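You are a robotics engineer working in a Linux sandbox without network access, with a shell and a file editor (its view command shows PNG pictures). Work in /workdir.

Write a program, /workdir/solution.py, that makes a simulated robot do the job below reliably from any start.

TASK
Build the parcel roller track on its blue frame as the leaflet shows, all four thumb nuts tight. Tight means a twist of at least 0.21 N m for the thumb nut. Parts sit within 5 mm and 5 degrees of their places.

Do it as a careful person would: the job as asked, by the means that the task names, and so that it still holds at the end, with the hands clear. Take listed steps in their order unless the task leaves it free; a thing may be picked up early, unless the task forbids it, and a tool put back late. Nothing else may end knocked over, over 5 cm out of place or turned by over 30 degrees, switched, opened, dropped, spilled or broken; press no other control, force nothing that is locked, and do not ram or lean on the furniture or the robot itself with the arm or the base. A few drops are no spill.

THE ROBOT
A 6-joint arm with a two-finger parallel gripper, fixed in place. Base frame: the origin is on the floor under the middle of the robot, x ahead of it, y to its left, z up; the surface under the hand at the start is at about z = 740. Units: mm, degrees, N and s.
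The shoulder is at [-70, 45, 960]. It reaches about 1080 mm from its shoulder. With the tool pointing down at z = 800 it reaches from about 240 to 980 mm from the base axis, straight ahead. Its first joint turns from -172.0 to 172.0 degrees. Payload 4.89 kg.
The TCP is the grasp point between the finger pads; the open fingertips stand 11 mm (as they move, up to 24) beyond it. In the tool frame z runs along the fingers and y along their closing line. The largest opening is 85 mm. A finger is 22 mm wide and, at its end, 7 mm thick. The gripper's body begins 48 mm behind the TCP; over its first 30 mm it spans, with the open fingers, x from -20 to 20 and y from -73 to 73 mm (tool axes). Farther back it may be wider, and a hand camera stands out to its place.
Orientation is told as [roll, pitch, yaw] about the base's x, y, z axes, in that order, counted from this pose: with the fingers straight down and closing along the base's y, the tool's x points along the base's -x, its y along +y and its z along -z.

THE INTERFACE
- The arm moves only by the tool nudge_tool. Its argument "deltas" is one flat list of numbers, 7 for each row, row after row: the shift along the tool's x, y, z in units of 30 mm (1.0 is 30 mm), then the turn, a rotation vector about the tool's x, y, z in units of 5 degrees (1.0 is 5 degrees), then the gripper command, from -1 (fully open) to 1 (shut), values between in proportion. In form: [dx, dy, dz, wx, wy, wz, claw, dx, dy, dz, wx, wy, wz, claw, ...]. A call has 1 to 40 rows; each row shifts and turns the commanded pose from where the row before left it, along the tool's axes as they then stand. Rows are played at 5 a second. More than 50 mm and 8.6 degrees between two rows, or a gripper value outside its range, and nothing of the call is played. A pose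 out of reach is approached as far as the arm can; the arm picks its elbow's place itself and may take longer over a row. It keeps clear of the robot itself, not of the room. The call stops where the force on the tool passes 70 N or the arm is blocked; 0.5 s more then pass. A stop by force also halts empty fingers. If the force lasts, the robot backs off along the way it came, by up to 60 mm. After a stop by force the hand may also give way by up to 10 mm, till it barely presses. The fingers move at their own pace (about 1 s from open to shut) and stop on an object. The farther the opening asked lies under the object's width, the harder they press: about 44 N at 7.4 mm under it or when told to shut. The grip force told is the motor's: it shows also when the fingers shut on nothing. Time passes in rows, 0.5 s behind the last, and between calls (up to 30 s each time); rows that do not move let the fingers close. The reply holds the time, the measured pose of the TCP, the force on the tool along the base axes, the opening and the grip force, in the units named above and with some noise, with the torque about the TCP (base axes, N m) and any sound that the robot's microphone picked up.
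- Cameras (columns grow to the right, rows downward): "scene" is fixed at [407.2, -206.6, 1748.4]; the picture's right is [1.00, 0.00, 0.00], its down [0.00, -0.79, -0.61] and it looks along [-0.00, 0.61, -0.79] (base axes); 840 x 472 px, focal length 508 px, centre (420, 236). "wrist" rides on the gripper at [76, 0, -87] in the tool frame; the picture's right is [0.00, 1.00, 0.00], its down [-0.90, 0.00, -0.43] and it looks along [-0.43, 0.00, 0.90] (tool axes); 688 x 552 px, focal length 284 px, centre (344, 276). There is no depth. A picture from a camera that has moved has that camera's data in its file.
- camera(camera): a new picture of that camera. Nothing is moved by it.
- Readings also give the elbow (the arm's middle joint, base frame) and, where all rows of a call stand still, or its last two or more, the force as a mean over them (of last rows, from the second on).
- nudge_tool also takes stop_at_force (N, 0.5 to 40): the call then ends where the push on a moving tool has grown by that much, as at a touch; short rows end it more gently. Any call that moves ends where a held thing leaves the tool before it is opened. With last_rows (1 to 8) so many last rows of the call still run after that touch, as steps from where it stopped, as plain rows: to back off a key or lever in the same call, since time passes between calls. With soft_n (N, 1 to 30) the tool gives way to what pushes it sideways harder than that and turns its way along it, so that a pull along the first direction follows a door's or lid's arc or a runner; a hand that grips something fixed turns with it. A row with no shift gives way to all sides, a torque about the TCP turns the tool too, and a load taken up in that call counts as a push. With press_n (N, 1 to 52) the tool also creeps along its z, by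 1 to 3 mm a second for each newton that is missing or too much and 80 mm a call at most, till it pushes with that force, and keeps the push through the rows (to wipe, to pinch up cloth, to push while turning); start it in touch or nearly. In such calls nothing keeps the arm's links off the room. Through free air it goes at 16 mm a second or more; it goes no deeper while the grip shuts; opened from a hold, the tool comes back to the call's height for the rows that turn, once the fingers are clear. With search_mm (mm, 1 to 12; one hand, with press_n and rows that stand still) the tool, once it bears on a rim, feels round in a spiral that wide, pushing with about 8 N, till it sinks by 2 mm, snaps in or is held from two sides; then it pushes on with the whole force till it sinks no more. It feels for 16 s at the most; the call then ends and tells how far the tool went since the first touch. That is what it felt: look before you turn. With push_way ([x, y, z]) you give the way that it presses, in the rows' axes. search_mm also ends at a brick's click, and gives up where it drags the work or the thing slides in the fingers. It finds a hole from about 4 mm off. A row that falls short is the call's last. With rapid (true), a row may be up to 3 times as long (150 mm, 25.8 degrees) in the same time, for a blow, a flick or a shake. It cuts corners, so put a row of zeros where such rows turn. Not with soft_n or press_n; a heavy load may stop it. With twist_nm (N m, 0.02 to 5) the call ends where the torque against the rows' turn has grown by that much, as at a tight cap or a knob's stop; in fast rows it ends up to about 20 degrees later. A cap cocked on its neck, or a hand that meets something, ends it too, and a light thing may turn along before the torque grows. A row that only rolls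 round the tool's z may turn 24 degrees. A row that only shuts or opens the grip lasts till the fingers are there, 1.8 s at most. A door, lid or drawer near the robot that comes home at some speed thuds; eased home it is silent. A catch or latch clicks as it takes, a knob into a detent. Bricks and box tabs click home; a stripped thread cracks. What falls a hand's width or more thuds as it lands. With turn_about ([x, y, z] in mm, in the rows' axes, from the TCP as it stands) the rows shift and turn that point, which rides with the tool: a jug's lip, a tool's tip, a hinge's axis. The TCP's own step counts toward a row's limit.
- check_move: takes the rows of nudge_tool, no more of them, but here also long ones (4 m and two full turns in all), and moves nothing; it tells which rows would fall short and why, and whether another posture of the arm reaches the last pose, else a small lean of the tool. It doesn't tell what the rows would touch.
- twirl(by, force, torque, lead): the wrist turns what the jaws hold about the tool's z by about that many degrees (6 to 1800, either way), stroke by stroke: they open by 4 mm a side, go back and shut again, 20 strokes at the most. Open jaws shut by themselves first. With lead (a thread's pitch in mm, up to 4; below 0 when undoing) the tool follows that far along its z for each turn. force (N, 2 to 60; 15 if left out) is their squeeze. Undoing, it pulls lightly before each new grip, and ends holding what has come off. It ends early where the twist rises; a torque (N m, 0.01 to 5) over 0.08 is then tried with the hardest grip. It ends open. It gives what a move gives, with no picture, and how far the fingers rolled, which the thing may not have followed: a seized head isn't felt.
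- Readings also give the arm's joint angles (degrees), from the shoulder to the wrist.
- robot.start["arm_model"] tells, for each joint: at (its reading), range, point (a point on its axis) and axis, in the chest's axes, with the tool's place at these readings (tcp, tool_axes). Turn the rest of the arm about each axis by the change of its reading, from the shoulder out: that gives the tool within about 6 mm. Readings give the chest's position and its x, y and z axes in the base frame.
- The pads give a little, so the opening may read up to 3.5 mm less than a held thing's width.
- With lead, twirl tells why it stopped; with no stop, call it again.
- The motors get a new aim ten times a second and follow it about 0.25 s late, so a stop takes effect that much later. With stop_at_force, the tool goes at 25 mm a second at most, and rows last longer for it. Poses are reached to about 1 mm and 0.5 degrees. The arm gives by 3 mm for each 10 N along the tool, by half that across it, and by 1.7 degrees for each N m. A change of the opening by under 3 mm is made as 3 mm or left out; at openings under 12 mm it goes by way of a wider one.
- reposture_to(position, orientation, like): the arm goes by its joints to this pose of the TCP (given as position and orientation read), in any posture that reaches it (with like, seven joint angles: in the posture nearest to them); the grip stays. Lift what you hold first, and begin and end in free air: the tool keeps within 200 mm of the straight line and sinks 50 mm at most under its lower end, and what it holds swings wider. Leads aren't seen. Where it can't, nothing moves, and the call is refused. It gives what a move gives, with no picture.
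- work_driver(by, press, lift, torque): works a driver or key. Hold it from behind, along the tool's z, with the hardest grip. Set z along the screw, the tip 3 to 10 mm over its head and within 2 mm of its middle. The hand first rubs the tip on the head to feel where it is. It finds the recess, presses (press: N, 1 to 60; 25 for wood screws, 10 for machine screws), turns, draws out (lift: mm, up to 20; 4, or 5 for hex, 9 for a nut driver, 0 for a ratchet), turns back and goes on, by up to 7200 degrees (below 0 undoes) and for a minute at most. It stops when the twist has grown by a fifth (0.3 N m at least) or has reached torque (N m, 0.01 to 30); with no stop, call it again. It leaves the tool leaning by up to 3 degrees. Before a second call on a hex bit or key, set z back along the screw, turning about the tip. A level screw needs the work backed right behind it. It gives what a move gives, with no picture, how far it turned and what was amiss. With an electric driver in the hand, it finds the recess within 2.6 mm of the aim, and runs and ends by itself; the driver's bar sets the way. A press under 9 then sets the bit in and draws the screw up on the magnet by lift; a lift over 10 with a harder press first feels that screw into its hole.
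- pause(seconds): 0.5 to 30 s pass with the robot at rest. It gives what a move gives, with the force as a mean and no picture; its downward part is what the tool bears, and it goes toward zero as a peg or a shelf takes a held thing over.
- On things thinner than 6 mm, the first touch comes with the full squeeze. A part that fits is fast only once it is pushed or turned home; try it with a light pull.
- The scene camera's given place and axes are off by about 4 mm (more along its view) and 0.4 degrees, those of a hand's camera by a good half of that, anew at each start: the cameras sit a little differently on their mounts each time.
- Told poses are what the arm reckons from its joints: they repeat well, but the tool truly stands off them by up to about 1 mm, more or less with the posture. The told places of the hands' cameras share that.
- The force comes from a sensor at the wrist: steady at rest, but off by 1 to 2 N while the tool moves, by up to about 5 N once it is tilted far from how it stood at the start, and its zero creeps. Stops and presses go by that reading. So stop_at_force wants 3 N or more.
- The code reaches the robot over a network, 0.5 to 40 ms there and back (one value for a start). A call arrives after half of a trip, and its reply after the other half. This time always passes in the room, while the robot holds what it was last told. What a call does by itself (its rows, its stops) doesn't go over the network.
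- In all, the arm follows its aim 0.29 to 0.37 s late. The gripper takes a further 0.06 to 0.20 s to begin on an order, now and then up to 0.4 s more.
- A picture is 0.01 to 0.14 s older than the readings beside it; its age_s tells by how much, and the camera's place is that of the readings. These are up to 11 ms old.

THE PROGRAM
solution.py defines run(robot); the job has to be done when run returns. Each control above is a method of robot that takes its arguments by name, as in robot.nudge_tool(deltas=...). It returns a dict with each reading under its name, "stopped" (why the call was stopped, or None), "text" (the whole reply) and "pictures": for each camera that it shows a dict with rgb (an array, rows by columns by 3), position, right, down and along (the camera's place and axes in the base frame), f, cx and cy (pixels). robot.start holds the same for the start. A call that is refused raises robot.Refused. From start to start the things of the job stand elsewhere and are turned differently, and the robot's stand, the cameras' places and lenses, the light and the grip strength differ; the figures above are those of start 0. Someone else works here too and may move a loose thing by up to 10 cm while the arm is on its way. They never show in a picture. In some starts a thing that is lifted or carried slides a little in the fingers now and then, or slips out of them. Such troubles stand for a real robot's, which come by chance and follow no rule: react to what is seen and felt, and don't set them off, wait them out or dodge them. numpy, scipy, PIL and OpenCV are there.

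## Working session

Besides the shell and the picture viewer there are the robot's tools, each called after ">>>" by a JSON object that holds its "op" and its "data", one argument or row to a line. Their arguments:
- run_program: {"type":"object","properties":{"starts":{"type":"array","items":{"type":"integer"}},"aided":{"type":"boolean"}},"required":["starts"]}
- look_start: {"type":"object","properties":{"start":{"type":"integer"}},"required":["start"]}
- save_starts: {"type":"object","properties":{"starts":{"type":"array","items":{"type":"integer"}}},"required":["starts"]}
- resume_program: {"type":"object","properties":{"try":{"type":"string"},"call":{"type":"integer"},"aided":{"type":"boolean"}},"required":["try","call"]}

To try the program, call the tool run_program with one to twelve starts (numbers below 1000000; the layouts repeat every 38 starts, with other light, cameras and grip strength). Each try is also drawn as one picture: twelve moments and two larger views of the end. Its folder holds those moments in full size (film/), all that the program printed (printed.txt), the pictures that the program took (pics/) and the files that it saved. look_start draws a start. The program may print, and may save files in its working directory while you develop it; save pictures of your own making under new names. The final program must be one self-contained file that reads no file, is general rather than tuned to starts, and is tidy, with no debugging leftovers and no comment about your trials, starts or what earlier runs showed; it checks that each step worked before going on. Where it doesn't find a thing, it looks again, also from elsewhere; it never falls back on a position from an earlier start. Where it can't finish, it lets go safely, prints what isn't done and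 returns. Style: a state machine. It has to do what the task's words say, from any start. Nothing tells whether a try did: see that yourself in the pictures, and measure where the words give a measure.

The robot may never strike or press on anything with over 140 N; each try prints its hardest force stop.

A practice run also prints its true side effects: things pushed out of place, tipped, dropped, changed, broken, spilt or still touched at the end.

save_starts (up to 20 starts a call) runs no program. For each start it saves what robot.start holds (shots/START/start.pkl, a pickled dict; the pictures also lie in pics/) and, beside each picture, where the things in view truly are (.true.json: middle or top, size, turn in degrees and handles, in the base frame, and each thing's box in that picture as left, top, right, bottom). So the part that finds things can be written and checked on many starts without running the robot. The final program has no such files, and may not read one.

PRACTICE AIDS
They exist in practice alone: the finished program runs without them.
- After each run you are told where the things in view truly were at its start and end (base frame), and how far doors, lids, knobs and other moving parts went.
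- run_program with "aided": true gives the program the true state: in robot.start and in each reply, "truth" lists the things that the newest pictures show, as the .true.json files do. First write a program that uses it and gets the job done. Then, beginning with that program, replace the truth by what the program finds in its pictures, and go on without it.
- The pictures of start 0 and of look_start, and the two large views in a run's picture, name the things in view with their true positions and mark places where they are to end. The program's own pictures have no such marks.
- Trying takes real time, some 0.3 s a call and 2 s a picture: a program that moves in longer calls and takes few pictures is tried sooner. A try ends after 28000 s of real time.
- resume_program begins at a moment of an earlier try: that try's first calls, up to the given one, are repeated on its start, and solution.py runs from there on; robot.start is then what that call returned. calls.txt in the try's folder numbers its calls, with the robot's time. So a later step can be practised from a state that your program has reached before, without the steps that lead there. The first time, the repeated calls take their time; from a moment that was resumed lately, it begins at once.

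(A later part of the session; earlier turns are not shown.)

```bash
cd /workdir && cat src/c_vision.py src/d_fit.py
```

```text
# ------------------------------------------------------------------------------------ pictures


def ramp(values, zero, one):
    return np.clip((values - zero) / (one - zero), 0, 1)


def dip(light):
    """The brightness relative to what lies round a thin dark line."""
    return light / cv2.morphologyEx(light, cv2.MORPH_CLOSE, np.ones((9, 9)))


def sample(image, pixels):
    """Reads an image at an array of (column, row); zero outside it."""
    flat = np.float32(pixels).reshape(-1, 2)
    padded = np.resize(flat, (len(flat) // 4096 + 1, 4096, 2)) if len(flat) > 4096 else flat[None]
    if not len(flat):
        return np.zeros(pixels.shape[:-1] + image.shape[2:], image.dtype)
    values = cv2.remap(image, padded, None, cv2.INTER_LINEAR).reshape(-1, *image.shape[2:])
    return values[:len(flat)].reshape(pixels.shape[:-1] + image.shape[2:])


def bench_white(pictures):
    """The colour that the grey bench has in the pictures of one camera."""
    pixels = np.vstack([p["rgb"][:300:4, ::4].reshape(-1, 3) for p in pictures]).astype(np.float32)
    pixels = pixels[pixels.min(1) > 55]
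    white = np.median(pixels, axis=0)
    for _ in range(3):
        tinted = pixels / white
        white = np.median(pixels[tinted.max(1) < 1.15 * tinted.min(1)], axis=0)
    return white


class View:
    """A picture with its camera's pose, its colours told relative to the bench."""

    def __init__(self, picture, white, mount=np.eye(4), opening=None):
        axes = np.column_stack([picture["right"], picture["down"], picture["along"]])
        self.told = shift(*picture["position"])
        self.told[:3, :3] = Rotation.from_matrix(axes).as_matrix()
        self.pose = self.told @ mount
        self.focal = picture["f"]
        self.centre = np.array([picture["cx"], picture["cy"]]) - 0.5
        self.rgb = picture["rgb"].astype(np.float32) / white
        self.clear = np.zeros(self.rgb.shape[:2], np.float32)
        self.clear[3:-3, 3:-3] = 1
        self.maps = {}
        if opening is not None:
            self.tool = self.told @ inv(CAMERA_IN_TOOL)
            fingers = self.cover(finger_solids(round(opening)) + PALM[:1], self.tool)
            self.clear *= 1 - cv2.dilate(fingers, np.ones((7, 7)))
            self.clear[476:] = 0

    def local(self, points):
        return (points - self.pose[:3, 3]) @ self.pose[:3, :3]

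    def project(self, points):
        local = self.local(points)
        return self.centre + self.focal * local[..., :2] / np.maximum(local[..., 2:], 1)

    def cover(self, solids, pose):
        """The part of the picture that the solids take up."""
        mask = np.zeros_like(self.clear)
        for solid in solids:
            points = apply(pose, solid.wire)
            points = points[self.local(points)[:, 2] > 15]
            if len(points) > 2:
                outline = cv2.convexHull(np.int32(self.project(points) * 8))
                cv2.fillConvexPoly(mask, outline, 1, shift=3)
        return mask

    @cached_property
    def tones(self):
        """Logarithms of red over green and of green over blue, and the brightest channel."""
        red, green, blue = cv2.split(cv2.GaussianBlur(self.rgb, (0, 0), 0.7) + 0.02)
        return np.log(red / green), np.log(green / blue), np.maximum(np.maximum(red, green), blue)

    def map(self, colour):
        """How much each pixel is of that colour."""
        if colour not in self.maps:
            self.maps[colour] = np.float32(COLOURS[colour](*self.tones))
        return self.maps[colour]


CAMERA_IN_TOOL = shift(75.6, 0, -86.5) @ turn(y=-25.45) @ turn(z=90)
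COLOURS = {
    "blue": lambda u, v, light: ramp(-u - v, 0.12, 0.24) * ramp(v, 0.02, -0.05),
    "red": lambda u, v, light: ramp(u, 0.18, 0.33) * ramp(0.45 * u - v, 0.0, 0.08),
    "orange": lambda u, v, light: ramp(u, 0.42, 0.55) * ramp(v - 0.5 * u, 0, 0.1) * ramp(1.6 * u - v, 0, 0.1),
    "yellow": lambda u, v, light: ramp(v - 2 * u, 0.0, 0.15) * ramp(v, 0.42, 0.58) * ramp(u, 0.05, 0.12),
    "green": lambda u, v, light: ramp(-u, 0.06, 0.16) * ramp(v, 0.04, 0.12),
    "brown": lambda u, v, light: (ramp(u, 0.14, 0.2) * ramp(u, 0.5, 0.42) * ramp(v - 0.6 * u, 0, 0.05)
                                  * ramp(2.2 * u - v, 0, 0.1)),
    "grey": lambda u, v, light: ramp(abs(u) + abs(v), 0.25, 0.12) * ramp(light, 0.4, 0.6),
    "black": lambda u, v, light: (np.maximum(ramp(light, 0.5, 0.25), ramp(dip(light), 0.85, 0.5))
                                  * ramp(abs(u) + abs(v), 0.5, 0.25)),
    "cap": lambda u, v, light: 0.7 * ramp(dip(light), 0.85, 0.5) - np.log(light) / 0.7,
    "ink": lambda u, v, light: ramp(abs(u) + abs(v), 0.12, 0.25),
    "lit": lambda u, v, light: np.log(light) / 0.5,
}

# ------------------------------------------------------------------------------------ model fits
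# A shape is fitted to pictures by its marks: points on its edges, each with the direction in the
# picture in which its colour should end.


def outward(view, pose, directions):
    return unit((directions @ pose[:3, :3].T @ view.pose[:3, :3])[:, :2])


def outline_marks(view, solids, pose):
    """The marks on the silhouette of the solids taken together."""
    points, first, second = np.concatenate([solid.edges for solid in solids], axis=1)
    sight = apply(inv(pose), view.pose[:3, 3]) - points
    a, b = (first * sight).sum(1, keepdims=True), (second * sight).sum(1, keepdims=True)
    keep = (a * b < 0)[:, 0]
    points, normals = points[keep], outward(view, pose, (abs(b) * first + abs(a) * second)[keep])
    if len(solids) > 1:
        covered, pixels = view.cover(solids, pose), view.project(apply(pose, points))
        along = normals[:, ::-1] * (1, -1)
        keep = sample(covered, pixels - 2.5 * normals) > 0.9
        for out, aside in (2, -2), (2, 2), (4, 0):
            keep &= sample(covered, pixels + out * normals + aside * along) < 0.4
        points, normals = points[keep], normals[keep]
    return points, normals


def ring_marks(view, pose, points, tangents, away):
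    """The marks on a circle whose colour ends in the direction away."""
    across = np.cross(tangents, apply(inv(pose), view.pose[:3, 3]) - points)
    return points, outward(view, pose, across * np.sign((across * away).sum(1, keepdims=True)))


def bore_marks(view, shape, pose):
    eye = apply(inv(pose), view.pose[:3, 3])
    spokes = np.c_[circle(1, 20), np.zeros(20)]
    for x, radius, mouth in shape.bores:
        middle = np.array([x, 0, mouth * np.sign(eye[2])])
        if unit(eye - middle)[2] * np.sign(eye[2]) > 0.3:
            points = middle + radius * spokes
            yield (*ring_marks(view, pose, points, np.cross(spokes, (0, 0, 1)), -spokes), "lit")


def cap_marks(view, pose):
    """Both borders of a roller's black end caps, without the part that the axle covers."""
    eye = apply(inv(pose), view.pose[:3, 3])
    spokes = np.c_[np.zeros(48), circle(1, 48)]
    tangents, facing = np.cross(spokes, (1, 0, 0)), spokes @ unit(eye * (0, 1, 1))
    for end in (-1, 1):
        axis, near = np.array([end, 0, 0]), facing > 0.35
        yield (*ring_marks(view, pose, 14 * spokes[near] + TUBE_END * axis, tangents[near], -axis), "cap")
        rim = (facing * np.sign(CAP_END - end * eye[0]) > 0.35) & (abs(facing) < 0.9) & (np.arange(48) % 2 == 0)
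        yield (*ring_marks(view, pose, CAP_RADIUS * spokes[rim] + CAP_END * axis, tangents[rim], axis), "cap")


def marks(view, shape, pose):
    points, normals = outline_marks(view, shape.solids, pose)
    if shape in ROLLERS:
        flank = abs(points[:, 0]) < 66
        return [(points[flank], normals[flank], shape.colour), *cap_marks(view, pose)]
    return [(points, normals, shape.colour), *bore_marks(view, shape, pose)]


def find_edges(view, colour, pixels, normals, reach):
    """How far along its normal each mark finds the end of its colour, and whether it does."""
    offsets = np.arange(-reach - 2, reach + 2.1, 0.5)
    lines = pixels[:, None] + offsets[:, None] * normals[:, None]
    rgb = sample(view.rgb, lines)
    slope = norm(rgb[:, 2:] - rgb[:, :-2], axis=2)
    if colour == "grey":
        drop = ramp(slope[:, 3:-3], 0.02, 0.08)
    else:
        profile = sample(view.map(colour), lines)
        drop = np.minimum(profile[:, :-8] - profile[:, 8:], 1)
    score = drop * np.sqrt(slope[:, 3:-3]) * np.exp(-0.5 * (offsets[4:-4] / reach) ** 2)
    rows, best = np.arange(len(pixels)), score.argmax(1)
    weights = slope[rows[:, None], best[:, None] + np.arange(7)]
    weights = np.maximum(weights - 0.3 * weights.max(1, keepdims=True), 1e-9)
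    centroid = weights @ np.arange(-1.5, 1.6, 0.5) / weights.sum(1)
    return offsets[4:-4][best] + centroid, drop[rows, best] > 0.5


def match(view, shape, pose, reach, others):
    """Rows of (point, normal, found pixel, whether found) for the marks that can be seen."""
    groups = marks(view, shape, pose)
    points, normals = np.vstack([g[0] for g in groups]), np.vstack([g[1] for g in groups])
    colours = np.hstack([np.full(len(g[0]), g[2]) for g in groups])
    placed = apply(pose, points)
    pixels = view.project(placed)
    seen = (view.local(placed)[:, 2] > 25) & (sample(view.clear, pixels) > 0.99)
    for thing in others:
        if seen.any():
            seen[seen] = ~thing.hides(view.pose[:3, 3], placed[seen])
    rows = np.c_[points, normals, pixels, np.zeros(len(points))]
    for colour in set(colours[seen]):
        chosen = seen & (colours == colour)
        offsets, rows[chosen, 7] = find_edges(view, colour, pixels[chosen], normals[chosen], reach)
        rows[chosen, 5:7] += offsets[:, None] * normals[chosen]
    return rows[seen]


def linearise(view, pose, rows):
    """The marks' errors in pixels, and their slopes by the shape's pose and by the camera's."""
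    points, normals, edges = rows[:, :3], rows[:, 3:5], rows[:, 5:7]
    placed = apply(pose, points)
    local = view.local(placed)
    errors = ((view.project(placed) - edges) * normals).sum(1)
    by_camera = np.c_[normals, -(normals * local[:, :2]).sum(1) / local[:, 2]] * view.focal / local[:, 2:]
    by_shape = by_camera @ view.pose[:3, :3].T @ pose[:3, :3]
    return errors, np.c_[by_shape, np.radians(np.cross(points, by_shape)),
                         -by_camera, -np.radians(np.cross(local, by_camera))]


@dataclass
class Fit:
    pose: np.ndarray
    mount: np.ndarray
    marks: int
    agreement: float


def fit(shape, guess, views, spread, reaches, others=(), mount_spread=(0,) * 6):
    """Moves a shape from its guess, held back by spread, till its marks lie on the edges seen.

    Marks behind the other things are left out. With a mount_spread, the pose of the camera on its
    mount is corrected too.
    """
    stiffness = 1 / np.maximum(np.r_[spread, mount_spread], 1e-4) ** 2
    state, cameras, errors = np.zeros(12), [view.pose for view in views], np.zeros(0)
    for reach in reaches:
        matches = [match(view, shape, guess @ step(state), reach, others) for view in views]
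        found = np.vstack(matches)[:, 7]
        for scale in reach / 2, reach / 3, reach / 4:
            parts = [linearise(view, guess @ step(state), rows) for view, rows in zip(views, matches)]
            errors, slopes = np.hstack([p[0] for p in parts]), np.vstack([p[1] for p in parts])
            weighted = slopes.T * found / (1 + (errors / scale) ** 2)
            state -= np.linalg.solve(weighted @ slopes + np.diag(stiffness),
                                     weighted @ errors + stiffness * state)
            for view, camera in zip(views, cameras):
                view.pose = camera @ step(state[6:])
    agreeing = found * (abs(errors) < 1.0)
    agreement = agreeing.sum() / max(len(errors), 1)
    if shape in (BAR, *ROLLERS):
        lengthwise = abs(slopes[:, 0]) > 0.4 * norm(slopes[:, :3], axis=1)
        agreement = (agreement + agreeing[lengthwise].sum() / max(lengthwise.sum(), 8)) / 2
    return Fit(guess @ step(state), step(state[6:]), len(errors), agreement)
```

```bash
cd /workdir && cat src/e_search.py src/f_plan.py
```

```text
# ------------------------------------------------------------------------------------ search
# Pictures are laid flat on a level over the bench. A template scores each place and heading from
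# mean(colour, length, width, x, y), the share of a colour in a rectangle of the shape's own axes.

CELL = 3.0


def frame_template(mean):
    sides = [mean("blue", 350, 20, 0, y) - mean("blue", 350, 15, 0, 1.5 * y) for y in (-88, 88)]
    ends = [mean("blue", 20, 170, x) - mean("blue", 15, 170, 1.25 * x) for x in (-175, 175)]
    return (2 * sum(sides) + sum(ends)) / 6


def roller_template(colour):
    def template(mean):
        caps = np.min([mean("black", 15, 21, x) - 0.5 * mean("black", 15, 69, x) for x in (-73, 73)], axis=0)
        tube = np.min([mean(colour, 39, 15, x) - 2 * mean("black", 39, 9, x) for x in (-39, 0, 39)], axis=0)
        if colour == "grey":
            shading = [mean("lit", 39, 9, x) - mean("lit", 39, 33, x) for x in (-39, 0, 39)]
            tube = tube * ramp(np.min(shading, axis=0), -0.02, 0.15)
        return np.sqrt(np.maximum(caps, 0)) * tube
    return template


def bar_template(mean):
    body = np.min([mean("yellow", 78, 15, x) for x in (-120, -40, 40, 120)], axis=0)
    ends = mean("yellow", 15, 15, -168) + mean("yellow", 15, 15, 168)
    sides = mean("yellow", 300, 9, 0, -18) + mean("yellow", 300, 9, 0, 18)
    return body - 0.3 * ends - 0.2 * sides


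def nut_template(mean):
    return mean("red", 27, 27) - mean("red", 63, 63)


def stop_template(mean):
    return np.sqrt(abs(mean("green", 99, 9) * mean("green", 9, 9))) - 0.5 * mean("green", 135, 33)


def cradle_template(mean):
    rails = [mean("brown", 321, 15, 0, y) - mean("brown", 321, 15, 0, 1.3 * y) for y in (-88, 88)]
    ends = [mean("brown", 15, 190, x) - mean("brown", 15, 190, 1.16 * x) for x in (-153, 153)]
    return (sum(rails) + sum(ends)) / 4


def leaflet_template(mean):
    """The page's bright lower edge, with drawings behind it."""
    def edge(length, x):
        return ramp(mean("lit", length, 9, x, 9) - mean("lit", length, 9, x, -3), 0, 0.5)

    page = np.mean([edge(69, x) for x in range(-175, 176, 70)], axis=0) * mean("grey", 420, 21, 0, 12)
    drawings = np.min([mean("ink", 135, 99, x, 90) for x in (-135, 0, 135)], axis=0)
    return (page - 0.2 * edge(27, -228) - 0.2 * edge(27, 228)) * ramp(drawings, 0, 0.06)


@dataclass
class Search:
    """How a shape is looked for: the level and headings to try, and how it rests on the bench."""
    template: object
    level: float
    headings: range
    least: float
    height: float
    spread: tuple
    each_view: bool = False


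SEARCHES = {
    FRAME: Search(frame_template, 25, range(0, 180, 3), 0.3, 0, (20, 20, 0.5, 0.05, 0.05, 3)),
    BRAKE: Search(roller_template("orange"), 24, range(0, 180, 4), 0.15, 18, (8, 8, 5, 0, 2, 4), True),
    STEEL: Search(roller_template("grey"), 24, range(0, 180, 4), 0.15, 18, (8, 8, 5, 0, 2, 4), True),
    BAR: Search(bar_template, 12, range(0, 180, 2), 0.25, 10, (10, 10, 0.3, 0.1, 0.05, 3)),
    NUT: Search(nut_template, 12, range(1), 0.25, 9, (8, 8, 0.3, 0.1, 0.1, 20), True),
    STOP: Search(stop_template, 70, range(0, 180, 4), 0.2, 50.5, (10, 10, 0.1, 1, 0.1, 5)),
    CRADLE: Search(cradle_template, 15, range(0, 180, 3), 0.3, 0, (10, 10, 0.1, 0, 0, 3)),
    LEAFLET: Search(leaflet_template, 2, range(0, 360, 2), 0.3, 0, (18, 8, 0.1, 0, 0, 3)),
}


def overhead(views, colour, centre, cells, level):
    """A colour as seen from above on a level, the steepest views counting most."""
    ticks = CELL * np.arange(-cells, cells + 1)
    points = np.dstack(np.broadcast_arrays(centre[0] + ticks, centre[1] + ticks[:, None], BENCH_Z + level))
    total = weights = 0
    for view in views:
        pixels, sight = view.project(points), view.pose[:3, 3] - points
        weight = sample(view.clear, pixels) * (sight[..., 2] / norm(sight, axis=2)) ** 2
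        total = total + weight * sample(cv2.GaussianBlur(view.map(colour), (0, 0), 1), pixels)
        weights = weights + weight
    return np.float32(total / np.maximum(weights, 0.15))


def peaks(shape, views, centre, radius, lift):
    """Where the shape's template answers within the radius, as rows of (score, x, y, lift, heading)."""
    search, cells = SEARCHES[shape], int((radius + norm(shape.half[:2]) + 30) / CELL)
    layer = lru_cache(None)(lambda colour: overhead(views, colour, centre, cells, search.level + lift))
    size, rows = (2 * cells + 1,) * 2, []
    for angle in search.headings:
        spin = cv2.getRotationMatrix2D((cells, cells), angle, 1)
        turned = lru_cache(None)(lambda colour: cv2.warpAffine(layer(colour), spin, size))

        def mean(colour, length, width, x=0, y=0):
            window = int(length / CELL) | 1, int(width / CELL) | 1
            return np.roll(cv2.blur(turned(colour), window), (-round(y / CELL), -round(x / CELL)), (0, 1))

        score = search.template(mean)
        for i, j in np.argwhere((score > search.least) & (score == cv2.dilate(score, np.ones((9, 9))))):
            offset = apply(turn(z=angle), ((j - cells) * CELL, (i - cells) * CELL, 0))[:2]
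            if norm(offset) < radius:
                rows.append((score[i, j], *(centre[:2] + offset), lift, angle))
    return rows


def guesses(shape, views, centre, radius, lifts=(0,)):
    """Rough poses of the shape within the radius, with their scores, the likeliest first."""
    search, rows = SEARCHES[shape], []
    for lift in lifts:
        if search.each_view and len(views) > 1:
            rows += [row for view in views for row in peaks(shape, [view], view.pose[:2, 3], 380, lift)
                     if norm(row[1:3] - centre[:2]) < radius]
        else:
            rows += peaks(shape, views, centre, radius, lift)
    kept = []
    for score, x, y, lift, angle in sorted(rows, reverse=True):
        pose = shift(x, y, BENCH_Z + search.height + lift) @ turn(z=angle)
        if not any(overlap(shape, pose, other) for _, other in kept):
            kept.append((score, pose))
    return kept


def overlap(shape, pose, other):
    """Whether two poses of a shape are too alike to be two things."""
    offset = apply(inv(other), pose[:3, 3])
    return (abs(offset[:2]) < np.maximum(shape.half[:2] * (0.3, 1), 14)).all()


def settle(shape, guess, views, others, spread=None):
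    """Fits a shape to the views that show it best, trying again beside a middling fit."""
    def worth(view):
        shown = sample(view.clear, view.project(apply(guess, shape.solids[0].wire))).mean()
        return shown / norm(view.pose[:3, 3] - guess[:3, 3]) ** 2

    def attempt(start):
        rough = fit(shape, start, views, spread, (10, 6, 4), others)
        return fit(shape, rough.pose, views, spread, (3, 2), others)

    views, spread = sorted(views, key=worth)[-4:], SEARCHES[shape].spread if spread is None else spread
    others = [thing for thing in others if norm(thing.place - guess[:3, 3]) < 450]
    best = attempt(guess)
    for axis, sign in itertools.product((1, 5, 0), (1, -1)):
        if 0.3 < best.agreement < 0.75:
            again = attempt(best.pose @ step(sign * spread[axis] * np.eye(6)[axis]))
            best = max(best, again, key=lambda result: result.agreement)
    return best


def convincing(shape, result):
    return result.agreement > (0.65 if shape is BAR else 0.55) and result.marks > (30 if shape is NUT else 60)


def rested(shape, pose):
    """The exact pose in which a part rests on the bench, if it is near one; else None."""
    if shape is NUT and abs(pose[2, 2]) < 0.7:
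        pose = max((pose @ turn(z=yaw) for yaw in range(0, 360, 45)), key=lambda option: option[2, 0])
    up, axis = pose[2, :3], pose[2, :3].round()
    off = np.degrees(np.cross(axis, up))
    if shape not in PARTS or abs(axis).sum() != 1 or norm(off) > (12 if shape is NUT else 2 if off[0] < 1 else 5):
        return None
    pose = pose @ turn(*off)
    height = apply(pose, shape.hull.corners)[:, 2].min() - BENCH_Z - STAND_FLOOR * (shape is STOP)
    return shift(z=-height) @ pose if abs(height) < (1.5 if shape in ROLLERS else 3) else None


def find(shape, views, centre, radius, others, most):
    """The things of a shape that the views show within the radius, besides the others."""
    results = []
    for _, guess in guesses(shape, views, centre, radius)[:most + 3 + sum(t.shape is shape for t in others)]:
        if not any(thing.shape is shape and overlap(shape, guess, thing.pose) for thing in others):
            stand = [Thing(STOP_STAND, on_bench(guess))] if shape is STOP else []
            results.append(settle(shape, guess, views, others + stand))
    found = []
    for result in sorted(results, key=lambda result: -result.agreement):
        core = apply(result.pose, np.outer((-0.6, 0, 0.6), shape.half * (1, 0, 0)))
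        taken = any(thing.distance(core) < 0 for thing in found + others if thing.shape in PARTS)
        if convincing(shape, result) and not taken:
            level = shift(*result.pose[:3, 3]) @ turn(z=heading(result.pose))
            pose = level if norm(gap(level, result.pose)) < 1.8 else result.pose
            found.append(Thing(shape, pose if rested(shape, pose) is None else rested(shape, pose)))
    return found[:most]


def on_bench(pose):
    return shift(*pose[:2, 3], BENCH_Z) @ turn(z=heading(pose))


# ------------------------------------------------------------------------------------ planning

SHOULDER = np.array([60.0, 0.0, 960.0])
UP = np.array([0.0, 0.0, 1.0])
TRAVEL_Z = BENCH_Z + 103
LOOK_BACK = 125.0


class Posture:
    """How the arm stands for a tool pose: its stretch, its wrist's roll and balls along its links."""

    def __init__(self, tool):
        along = tool[:3, 2]
        wrist = tool[:3, 3] - 242 * along - SHOULDER
        self.radius = norm(wrist[:2])
        swing = np.arctan2(wrist[1], wrist[0]) - np.arcsin(min(1, 134 / self.radius))
        left = np.array([-np.sin(swing), np.cos(swing), 0])
        ahead = unit(np.cross(along, left))
        forearm = wrist - 134 * left - 100 * ahead
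        self.swing, self.span = np.degrees(swing), norm(forearm)
        self.roll = np.degrees(np.arctan2(tool[:3, 1] @ ahead, -tool[:3, 0] @ ahead))
        self.balls = SHOULDER + [wrist + 60 * along, wrist, wrist - 100 * ahead, forearm + 67 * left,
                                 forearm, 0.9 * forearm + 15 * UP]
        self.sound = (self.span < 803 and self.radius > 255 and abs(self.roll) < 165
                      and self.balls[1:, 2].min() > BENCH_Z + 140)


def path(start, goal, pace, swing=8.4):
    """Poses along a straight line, turning the way round that the wrist allows."""
    first, last = Posture(start), Posture(goal)
    wanted = (last.swing - first.swing) - (last.roll - first.roll)
    yaw = wanted + wrap(heading(goal @ turn(z=90)) - heading(start @ turn(z=90)) - wanted)
    tilt = gap(start, turn(z=-yaw) @ goal)[3:]
    line = goal[:3, 3] - start[:3, 3]
    count = int(max(norm(line) / pace, (abs(yaw) + norm(tilt)) / swing)) + 1
    poses = [turn(z=yaw * part) @ start @ turn(*tilt * part) for part in np.arange(1, count + 1) / count]
    for k, pose in enumerate(poses, 1):
        pose[:3, 3] = start[:3, 3] + line * k / count
    return poses


@lru_cache(maxsize=None)
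def hand_wire(opening):
    return np.vstack([solid.wire for solid in finger_solids(opening) + PALM])


def headroom(tool, points, things):
    """The room between the tall things and the arm, with points that ride on the tool."""
    points, balls = apply(tool, points), Posture(tool).balls
    return min(min(thing.distance(points), thing.distance(balls) - 56)
               for thing in things if thing.shape in (LEAFLET, WALLS))


def finger_room(tool, opening, obstacles, behind=0):
    """The room between the hand, on its way in along its axis, and a cloud of obstacle points."""
    points = apply(inv(tool), obstacles)
    points = points[(abs(points[:, :2] - (30, 0)) < 90).all(1) & (points[:, 2] < 36)]
    room = 12.0
    for solid in finger_solids(opening, behind) + PALM:
        near = ((points > solid.corners.min(0) - room) & (points < solid.corners.max(0) + room)).all(1)
        room = solid.distance(points[near]).min(initial=room)
    return room


def raised(tool, points):
    """The tool's pose lifted, if need be, till points that ride on it pass over the low things."""
    return shift(z=max(0, TRAVEL_Z - apply(tool, points)[:, 2].min())) @ tool


def route(start, goal, points, things, frame):
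    """Waypoints that keep clear of the leaflet: the straight way, or one bent toward the robot."""
    def drawn_in(tool):
        return shift(*-frame[:3, 1] * np.clip(apply(inv(frame), tool[:3, 3])[1] + 20, 0, None)) @ tool

    def room(waypoints):
        poses = [pose for a, b in zip([start, *waypoints], waypoints) for pose in path(a, b, 35, 15)]
        return min(15, *(headroom(pose, points, things) for pose in poses))

    first, last = raised(start, points), raised(goal, points)
    best, most = None, -np.inf
    for middle in [], [drawn_in(first)], [drawn_in(last)], [drawn_in(first), drawn_in(last)]:
        waypoints = [first, *middle, last, goal]
        if (free := room(waypoints)) > most + 1:
            best, most = waypoints, free
        if most >= 15:
            break
    return best if most > 0 else None


def width(shape):
    return {BAR: 20, NUT: 27, STOP: 8}.get(shape, 28)


def setting_down(shape, in_hand):
    """How a held part is let go so that it comes to rest upright, or a quarter turn nearer to that.

    Returns the tool's attitude, the part's attitude at rest, and the quarter turns still lacking.
    """
    most_tilt, topples = (58, 34) if shape is BAR else (45, 25)
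    angle = np.degrees(np.arccos(np.clip(-in_hand[2, 2], -1, 1)))
    axis = unit(np.cross(UP, in_hand[:3, 2]))
    quarters = max(0, int(np.ceil((angle - most_tilt - topples) / 90)))
    angle -= 90 * quarters
    rest = HAND_DOWN @ turn(*axis * angle) @ shift(*-in_hand[:3, 3]) @ in_hand
    return HAND_DOWN @ turn(*axis * np.clip(angle, -most_tilt, most_tilt)), rest, quarters


@dataclass
class Grasp:
    """A way to hold a part: spin turns the part onto itself, and tool is the tool's pose on it then."""
    spin: np.ndarray
    tool: np.ndarray
    opening: int
    cost: float
    fit_for_seat: bool

    def on(self, part):
        return part.pose @ self.spin @ self.tool


def holds(shape):
    """Rows of (offset from the middle, roll, pitch, how far the fingertips reach past the middle)."""
    pitches = 0, -10, 10, -20, 20, -30, 30
    if shape in ROLLERS:
        return [*itertools.product((0, -15, 15, -30, 30, -45, 45, -56, 56), (0,), pitches, (8, 5, 3))]
    if shape is BAR:
        return [*itertools.product((18, 35, 55, 75, 100), (0,), pitches, (3, 0)),
                *itertools.product((0, 25, 50, 75, 100), (-90, 90), (0,), (-4,))]
    if shape is NUT:
        return [*itertools.product((0, -4, -8), (0,), pitches, (5, 1)),
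                *itertools.product((0,), (0,), [sign * a for a in range(45, 181, 15) for sign in (1, -1)], (5, 1))]
    return [*itertools.product((0, -20, 20), (0,), pitches, (-12, -22))]


@lru_cache(maxsize=None)
def grasps(shape):
    """The ways to hold a shape, each with a cost for how awkward it is."""
    spins = [turn(z=yaw) for yaw in range(0, 360, 45 if shape is NUT else 180)]
    if shape in ROLLERS or shape is BAR:
        rolls = (0, 180) if shape is BAR else (0, -8, 8, -16, 16, -22, 22)
        spins = [spin @ turn(x=roll) for spin in spins for roll in rolls]
    margins = {BAR: (12, 6), NUT: (12, 6), STOP: (22, 12)}.get(shape, (10, 6))
    found, best_depth = [], holds(shape)[0][3]
    for offset, roll, pitch, depth in holds(shape):
        tool = (shift(-offset) @ turn(x=roll) @ HAND_DOWN @ turn(y=pitch)
                @ shift(z=depth - fingertip(width(shape))))
        cost = ((offset / (2.4 if shape is NUT else 15)) ** 2 + min(abs(pitch) / 20, 2) ** 2
                + 0.6 * (best_depth - depth) + 40 * setting_down(shape, inv(tool))[2])
        exact = {NUT: pitch == offset == 0, BAR: offset < 60 and abs(pitch + roll) <= 20}.get(shape, True)
        found += [Grasp(spin, tool, width(shape) + margin, cost + 1.5 * margins.index(margin), exact)
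                  for spin in spins for margin in margins]
    return found


def ranked_grasps(part):
    """The grasps that come from above, as (cost, grasp), the easiest first."""
    tips = lru_cache(None)(lambda opening: np.vstack([solid.corners for size in (opening, width(part.shape))
                                                      for solid in finger_solids(size)[:2]]))
    ranked = []
    for grasp in grasps(part.shape):
        tool = grasp.on(part)
        tilt = np.degrees(np.arccos(np.clip(-tool[2, 2], -1, 1)))
        if tilt < 50 and apply(tool, tips(grasp.opening))[:, 2].min() > BENCH_Z + 2:
            ranked.append((grasp.cost + (tilt / 11) ** 2, grasp))
    return sorted(ranked, key=lambda entry: entry[0])


def cloud(things, centre):
    """Points on the things round a place."""
    points = np.vstack([thing.skin for thing in things if thing.shape is not WALLS])
    return points[norm(points[:, :2] - centre[:2], axis=1) < 240]


def grasp_room(tool, opening, things, obstacles):
    """The least room that the hand has on its way to a grasp; below zero if the arm can't make it."""
    back = tool @ shift(z=-LOOK_BACK)
    stations = tool, shift(z=35) @ tool, back, shift(z=35) @ back
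    if not all(Posture(station).sound for station in stations):
        return -np.inf
    room = finger_room(tool, opening, obstacles, 60)
    if room > 0:
        room = min(room, *(headroom(station, hand_wire(opening), things) / 3 for station in stations))
    return room


def seatings(shape, in_hand, seat):
    """The tool poses that bring a held part to its seat."""
    poses = [seat @ turn(z=yaw) @ inv(in_hand) for yaw in range(0, 360, 45 if shape is NUT else 180)]
    return [pose for pose in poses if Posture(pose).sound and Posture(shift(z=110) @ pose).sound]


def choose_grasp(part, things, now, accept=lambda grasp: True):
    """The easiest grasp that has room and is accepted, with its cost; None if there is none."""
    obstacles, roll = cloud(things, part.place), Posture(now).roll
    best, least = None, np.inf
    for cost, grasp in ranked_grasps(part):
        if cost > least:
            break
        room = grasp_room(grasp.on(part), grasp.opening, things, obstacles)
        if room > 0.3:
            posture = Posture(grasp.on(part))
            cost += (1.5 * max(0, 4 - room) ** 2 + abs(posture.roll - roll) / 200
                     + max(0, posture.span - 780) / 12)
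            if cost < least and accept(grasp):
                best, least = grasp, cost
    return best, least
```

```bash
cd /workdir && cat src/g_arm.py src/h_bench.py
```

```text
# ------------------------------------------------------------------------------------ the arm


class Mishap(Exception):
    """A step didn't go as planned; the job takes stock and tries again."""


class Arm:
    """Moves the tool to poses and takes pictures. Its poses agree with those of the wrist camera."""

    def __init__(self, robot):
        self.robot, self.reading = robot, robot.start
        self.bias = np.eye(4)
        self.white, self.mount = bench_white([robot.start["pictures"]["wrist"]]), np.eye(4)
        self.claw = -1.0
        self.view_of(robot.start["pictures"]["wrist"])
        self.aim = self.pose

    @property
    def pose(self):
        pose = shift(*self.reading["position"]) @ shift(*self.bias[:3, 3])
        pose[:3, :3] = self.bias[:3, :3] @ self.told_axes()
        return pose

    def told_axes(self):
        turned = Rotation.from_euler("xyz", self.reading["orientation"], degrees=True).as_matrix()
        return turned @ HAND_DOWN[:3, :3]

    @property
    def opening(self):
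        return self.reading["grip_width"]

    def view_of(self, picture):
        view = View(picture, self.white, self.mount, self.opening)
        self.bias[:3, 3] += 0.5 * (view.tool[:3, 3] - self.pose[:3, 3])
        self.bias[:3, :3] = view.tool[:3, :3] @ self.told_axes().T
        return view

    def look(self):
        return self.view_of(self.robot.camera(camera="wrist")["pictures"]["wrist"])

    def play(self, poses, **options):
        """Sends poses as rows. Returns why the robot stopped short, or None."""
        for first in range(0, len(poses), 40):
            chunk, deltas = poses[first:first + 40], []
            for before, after in zip([self.aim, *chunk], chunk):
                deltas += [*gap(before, after) / (30, 30, 30, 5, 5, 5), self.claw]
            self.reading = self.robot.nudge_tool(deltas=[float(value) for value in deltas], **options)
            self.aim = chunk[-1]
            if self.reading["stopped"]:
                self.aim = self.pose
                return self.reading["stopped"]
        return None

    def move(self, *waypoints, pace=45.0, rest=2):
        """Goes through free air."""
        poses = [self.aim]
        for waypoint in waypoints:
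            if abs(gap(poses[-1], waypoint)).max() > 0.01:
                poses += path(poses[-1], waypoint, pace)
        if stopped := self.play(poses[1:] + poses[-1:] * rest):
            raise Mishap(f"the arm stopped on its way: {stopped}")
        if rest:
            error = gap(self.aim, self.pose)
            self.aim = self.aim @ step(error * (1 if norm(error[:3]) > 1.5 or norm(error[3:]) > 0.7 else 0.2))

    def feel(self, goal, force, pace=5.0):
        """Goes straight toward a pose till it touches something. Returns whether it did."""
        start, line = self.aim, goal[:3, 3] - self.aim[:3, 3]
        stopped = self.play(path(start, goal, pace), stop_at_force=force)
        if stopped and "as much as was asked" not in stopped:
            raise Mishap(f"the arm stopped on its way: {stopped}")
        if stopped:
            self.aim = shift(*unit(line) * (unit(line) @ (self.pose - goal)[:3, 3])) @ goal
        return bool(stopped)

    def twirl(self, **options):
        """Turns what lies between the fingers. Returns why the robot stopped, or None."""
        self.reading = self.robot.twirl(**options)
        self.aim = self.pose
        self.set_claw(self.opening)
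        return self.reading["stopped"]

    def set_claw(self, opening):
        self.claw = float(np.clip(1 - 2 * opening / WIDE_OPEN, -1, 1))

    def grip(self, opening):
        self.set_claw(opening)
        self.play([self.aim])


# ------------------------------------------------------------------------------------ the bench


class Bench:
    """What is known of the work place: the frame, the props, and the loose and the fitted parts."""

    def __init__(self, frame):
        self.frame = frame
        self.fixed = [Thing(shape, frame) for shape in (FRAME, BOLTS, WALLS)]
        self.seats = [Thing(shape, frame @ seat) for shape, seat in SEATS]
        self.props, self.loose, self.fitted = [], [], []
        self.fallen = set()

    def things(self, *besides):
        every = self.fixed + self.props + self.loose + self.fitted
        return [thing for thing in every if thing not in besides]

    def lacking(self, shape):
        return PARTS.get(shape, 1) - sum(thing.shape is shape for thing in self.things())

    def discover(self, shapes, views):
        """Adds the things of these shapes that the views show and that aren't known yet."""
        for shape in shapes:
            if self.lacking(shape) > 0:
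                middle, radius = ((0, 230, 0), 220) if shape is LEAFLET else ((0, 100, 0), 680)
                found = find(shape, views, apply(self.frame, middle), radius, self.things(), self.lacking(shape))
                (self.loose if shape in PARTS else self.props).extend(found)
                if shape is STOP and found:
                    self.props = [prop for prop in self.props if prop.shape is not STOP_STAND]
                    self.props.append(Thing(STOP_STAND, on_bench(found[0].pose)))

    def follow(self, part, view):
        """Measures a loose part anew, and looks round if it was moved. Returns whether it was seen."""
        others = self.things(part)
        spread = np.minimum(SEARCHES[part.shape].spread, (9, 9, 0.05, 0.02, 0.02, 20))
        result = settle(part.shape, part.pose, [view], others, spread)
        found = [] if result.agreement > 0.7 else find(part.shape, [view], part.place, 150, others, 1)
        if found or convincing(part.shape, result):
            part.pose = found[0].pose if found else result.pose
            return True
        return False

    def refresh(self, view, *besides):
        """Follows the loose parts that a picture should show but doesn't."""
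        for part in self.loose:
            if part not in besides and norm(part.place[:2] - view.pose[:2, 3]) < 280:
                result = fit(part.shape, part.pose, [view], (2, 2, 1, 0, 0.5, 1), (4, 2), self.things(part))
                if result.marks > 30 and result.agreement < 0.3:
                    self.follow(part, view)

    def inside_frame(self, part):
        points = apply(inv(self.frame) @ part.pose, part.shape.solids[0].wire)
        return (abs(points[:, :2]) < (183, 96)).all(1).any()

    def built_before(self, shape):
        """The parts that may stand on the frame when one of this shape is fetched."""
        last = max(index for index, seat in enumerate(self.seats) if seat.shape is shape)
        return self.seats[:last]

    def seatable(self, shape, grasp):
        """Whether a part held so can be brought to the next seat of its kind."""
        seat = next(seat for seat in self.seats if seat.shape is shape and seat not in self.fitted)
        return grasp.fit_for_seat and bool(self.seatings(seat, inv(grasp.tool)))

    def seatings(self, seat, in_hand):
        obstacles = cloud(self.fixed + self.fitted, seat.place)
        return [tool for tool in seatings(seat.shape, in_hand, seat.pose)
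                if finger_room(tool, width(seat.shape), obstacles) > 0]

    def parking(self, part, in_hand, now):
        """The nearest free place for a held part, from where it can be taken well later on.

        Returns the tool's pose for letting go and the part's pose at rest.
        """
        shape, others = part.shape, self.things(part)
        later = others + [seat for seat in self.built_before(shape) if seat not in others]
        keep_off = [thing for thing in later if thing.shape not in (BOLTS, WALLS)]
        tool, rest, _ = setting_down(shape, in_hand)
        lowest = apply(tool, np.vstack([apply(in_hand, shape.hull.corners), hand_wire(width(shape))]))[:, 2].min()
        tool = shift(*-(tool @ in_hand)[:2, 3], -lowest) @ tool
        rest = shift(z=-apply(rest, shape.hull.corners)[:, 2].min()) @ rest
        easy = ranked_grasps(Thing(shape, shift(z=BENCH_Z) @ rest))[0][0] + 4.5
        here = apply(inv(self.frame), part.place)[:2]
        bearing = heading(inv(self.frame) @ now @ turn(z=90))
        spots = itertools.product(range(-460, 500, 20), range(-180, 320, 20), (bearing, 0, 90, 180, 270))
        for x, y, yaw in sorted(spots, key=lambda spot: norm(spot[:2] - here) + abs(wrap(spot[2] - bearing))):
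            spot = shift(x, y) @ turn(z=yaw - heading(tool @ turn(z=90)))
            outline = apply(spot @ rest, shape.hull.corners)
            if outline[:, 1].min() < BENCH_FRONT + 30 or abs(outline[:, 0]).max() > BENCH_X - 40:
                continue
            spot = on_bench(self.frame) @ spot
            parked = Thing(shape, spot @ rest)
            points = apply(parked.pose, shape.hull.wire)
            if (all(thing.shape.hull.distance(apply(inv(thing.pose), points)).min() > 18 for thing in keep_off)
                    and grasp_room(spot @ tool, width(shape) + 10, others, cloud(others, parked.place)) > 3
                    and choose_grasp(parked, later, now)[1] < easy):
                return spot @ tool, parked.pose
        raise Mishap(f"there is no free place for the {shape.name}")
```

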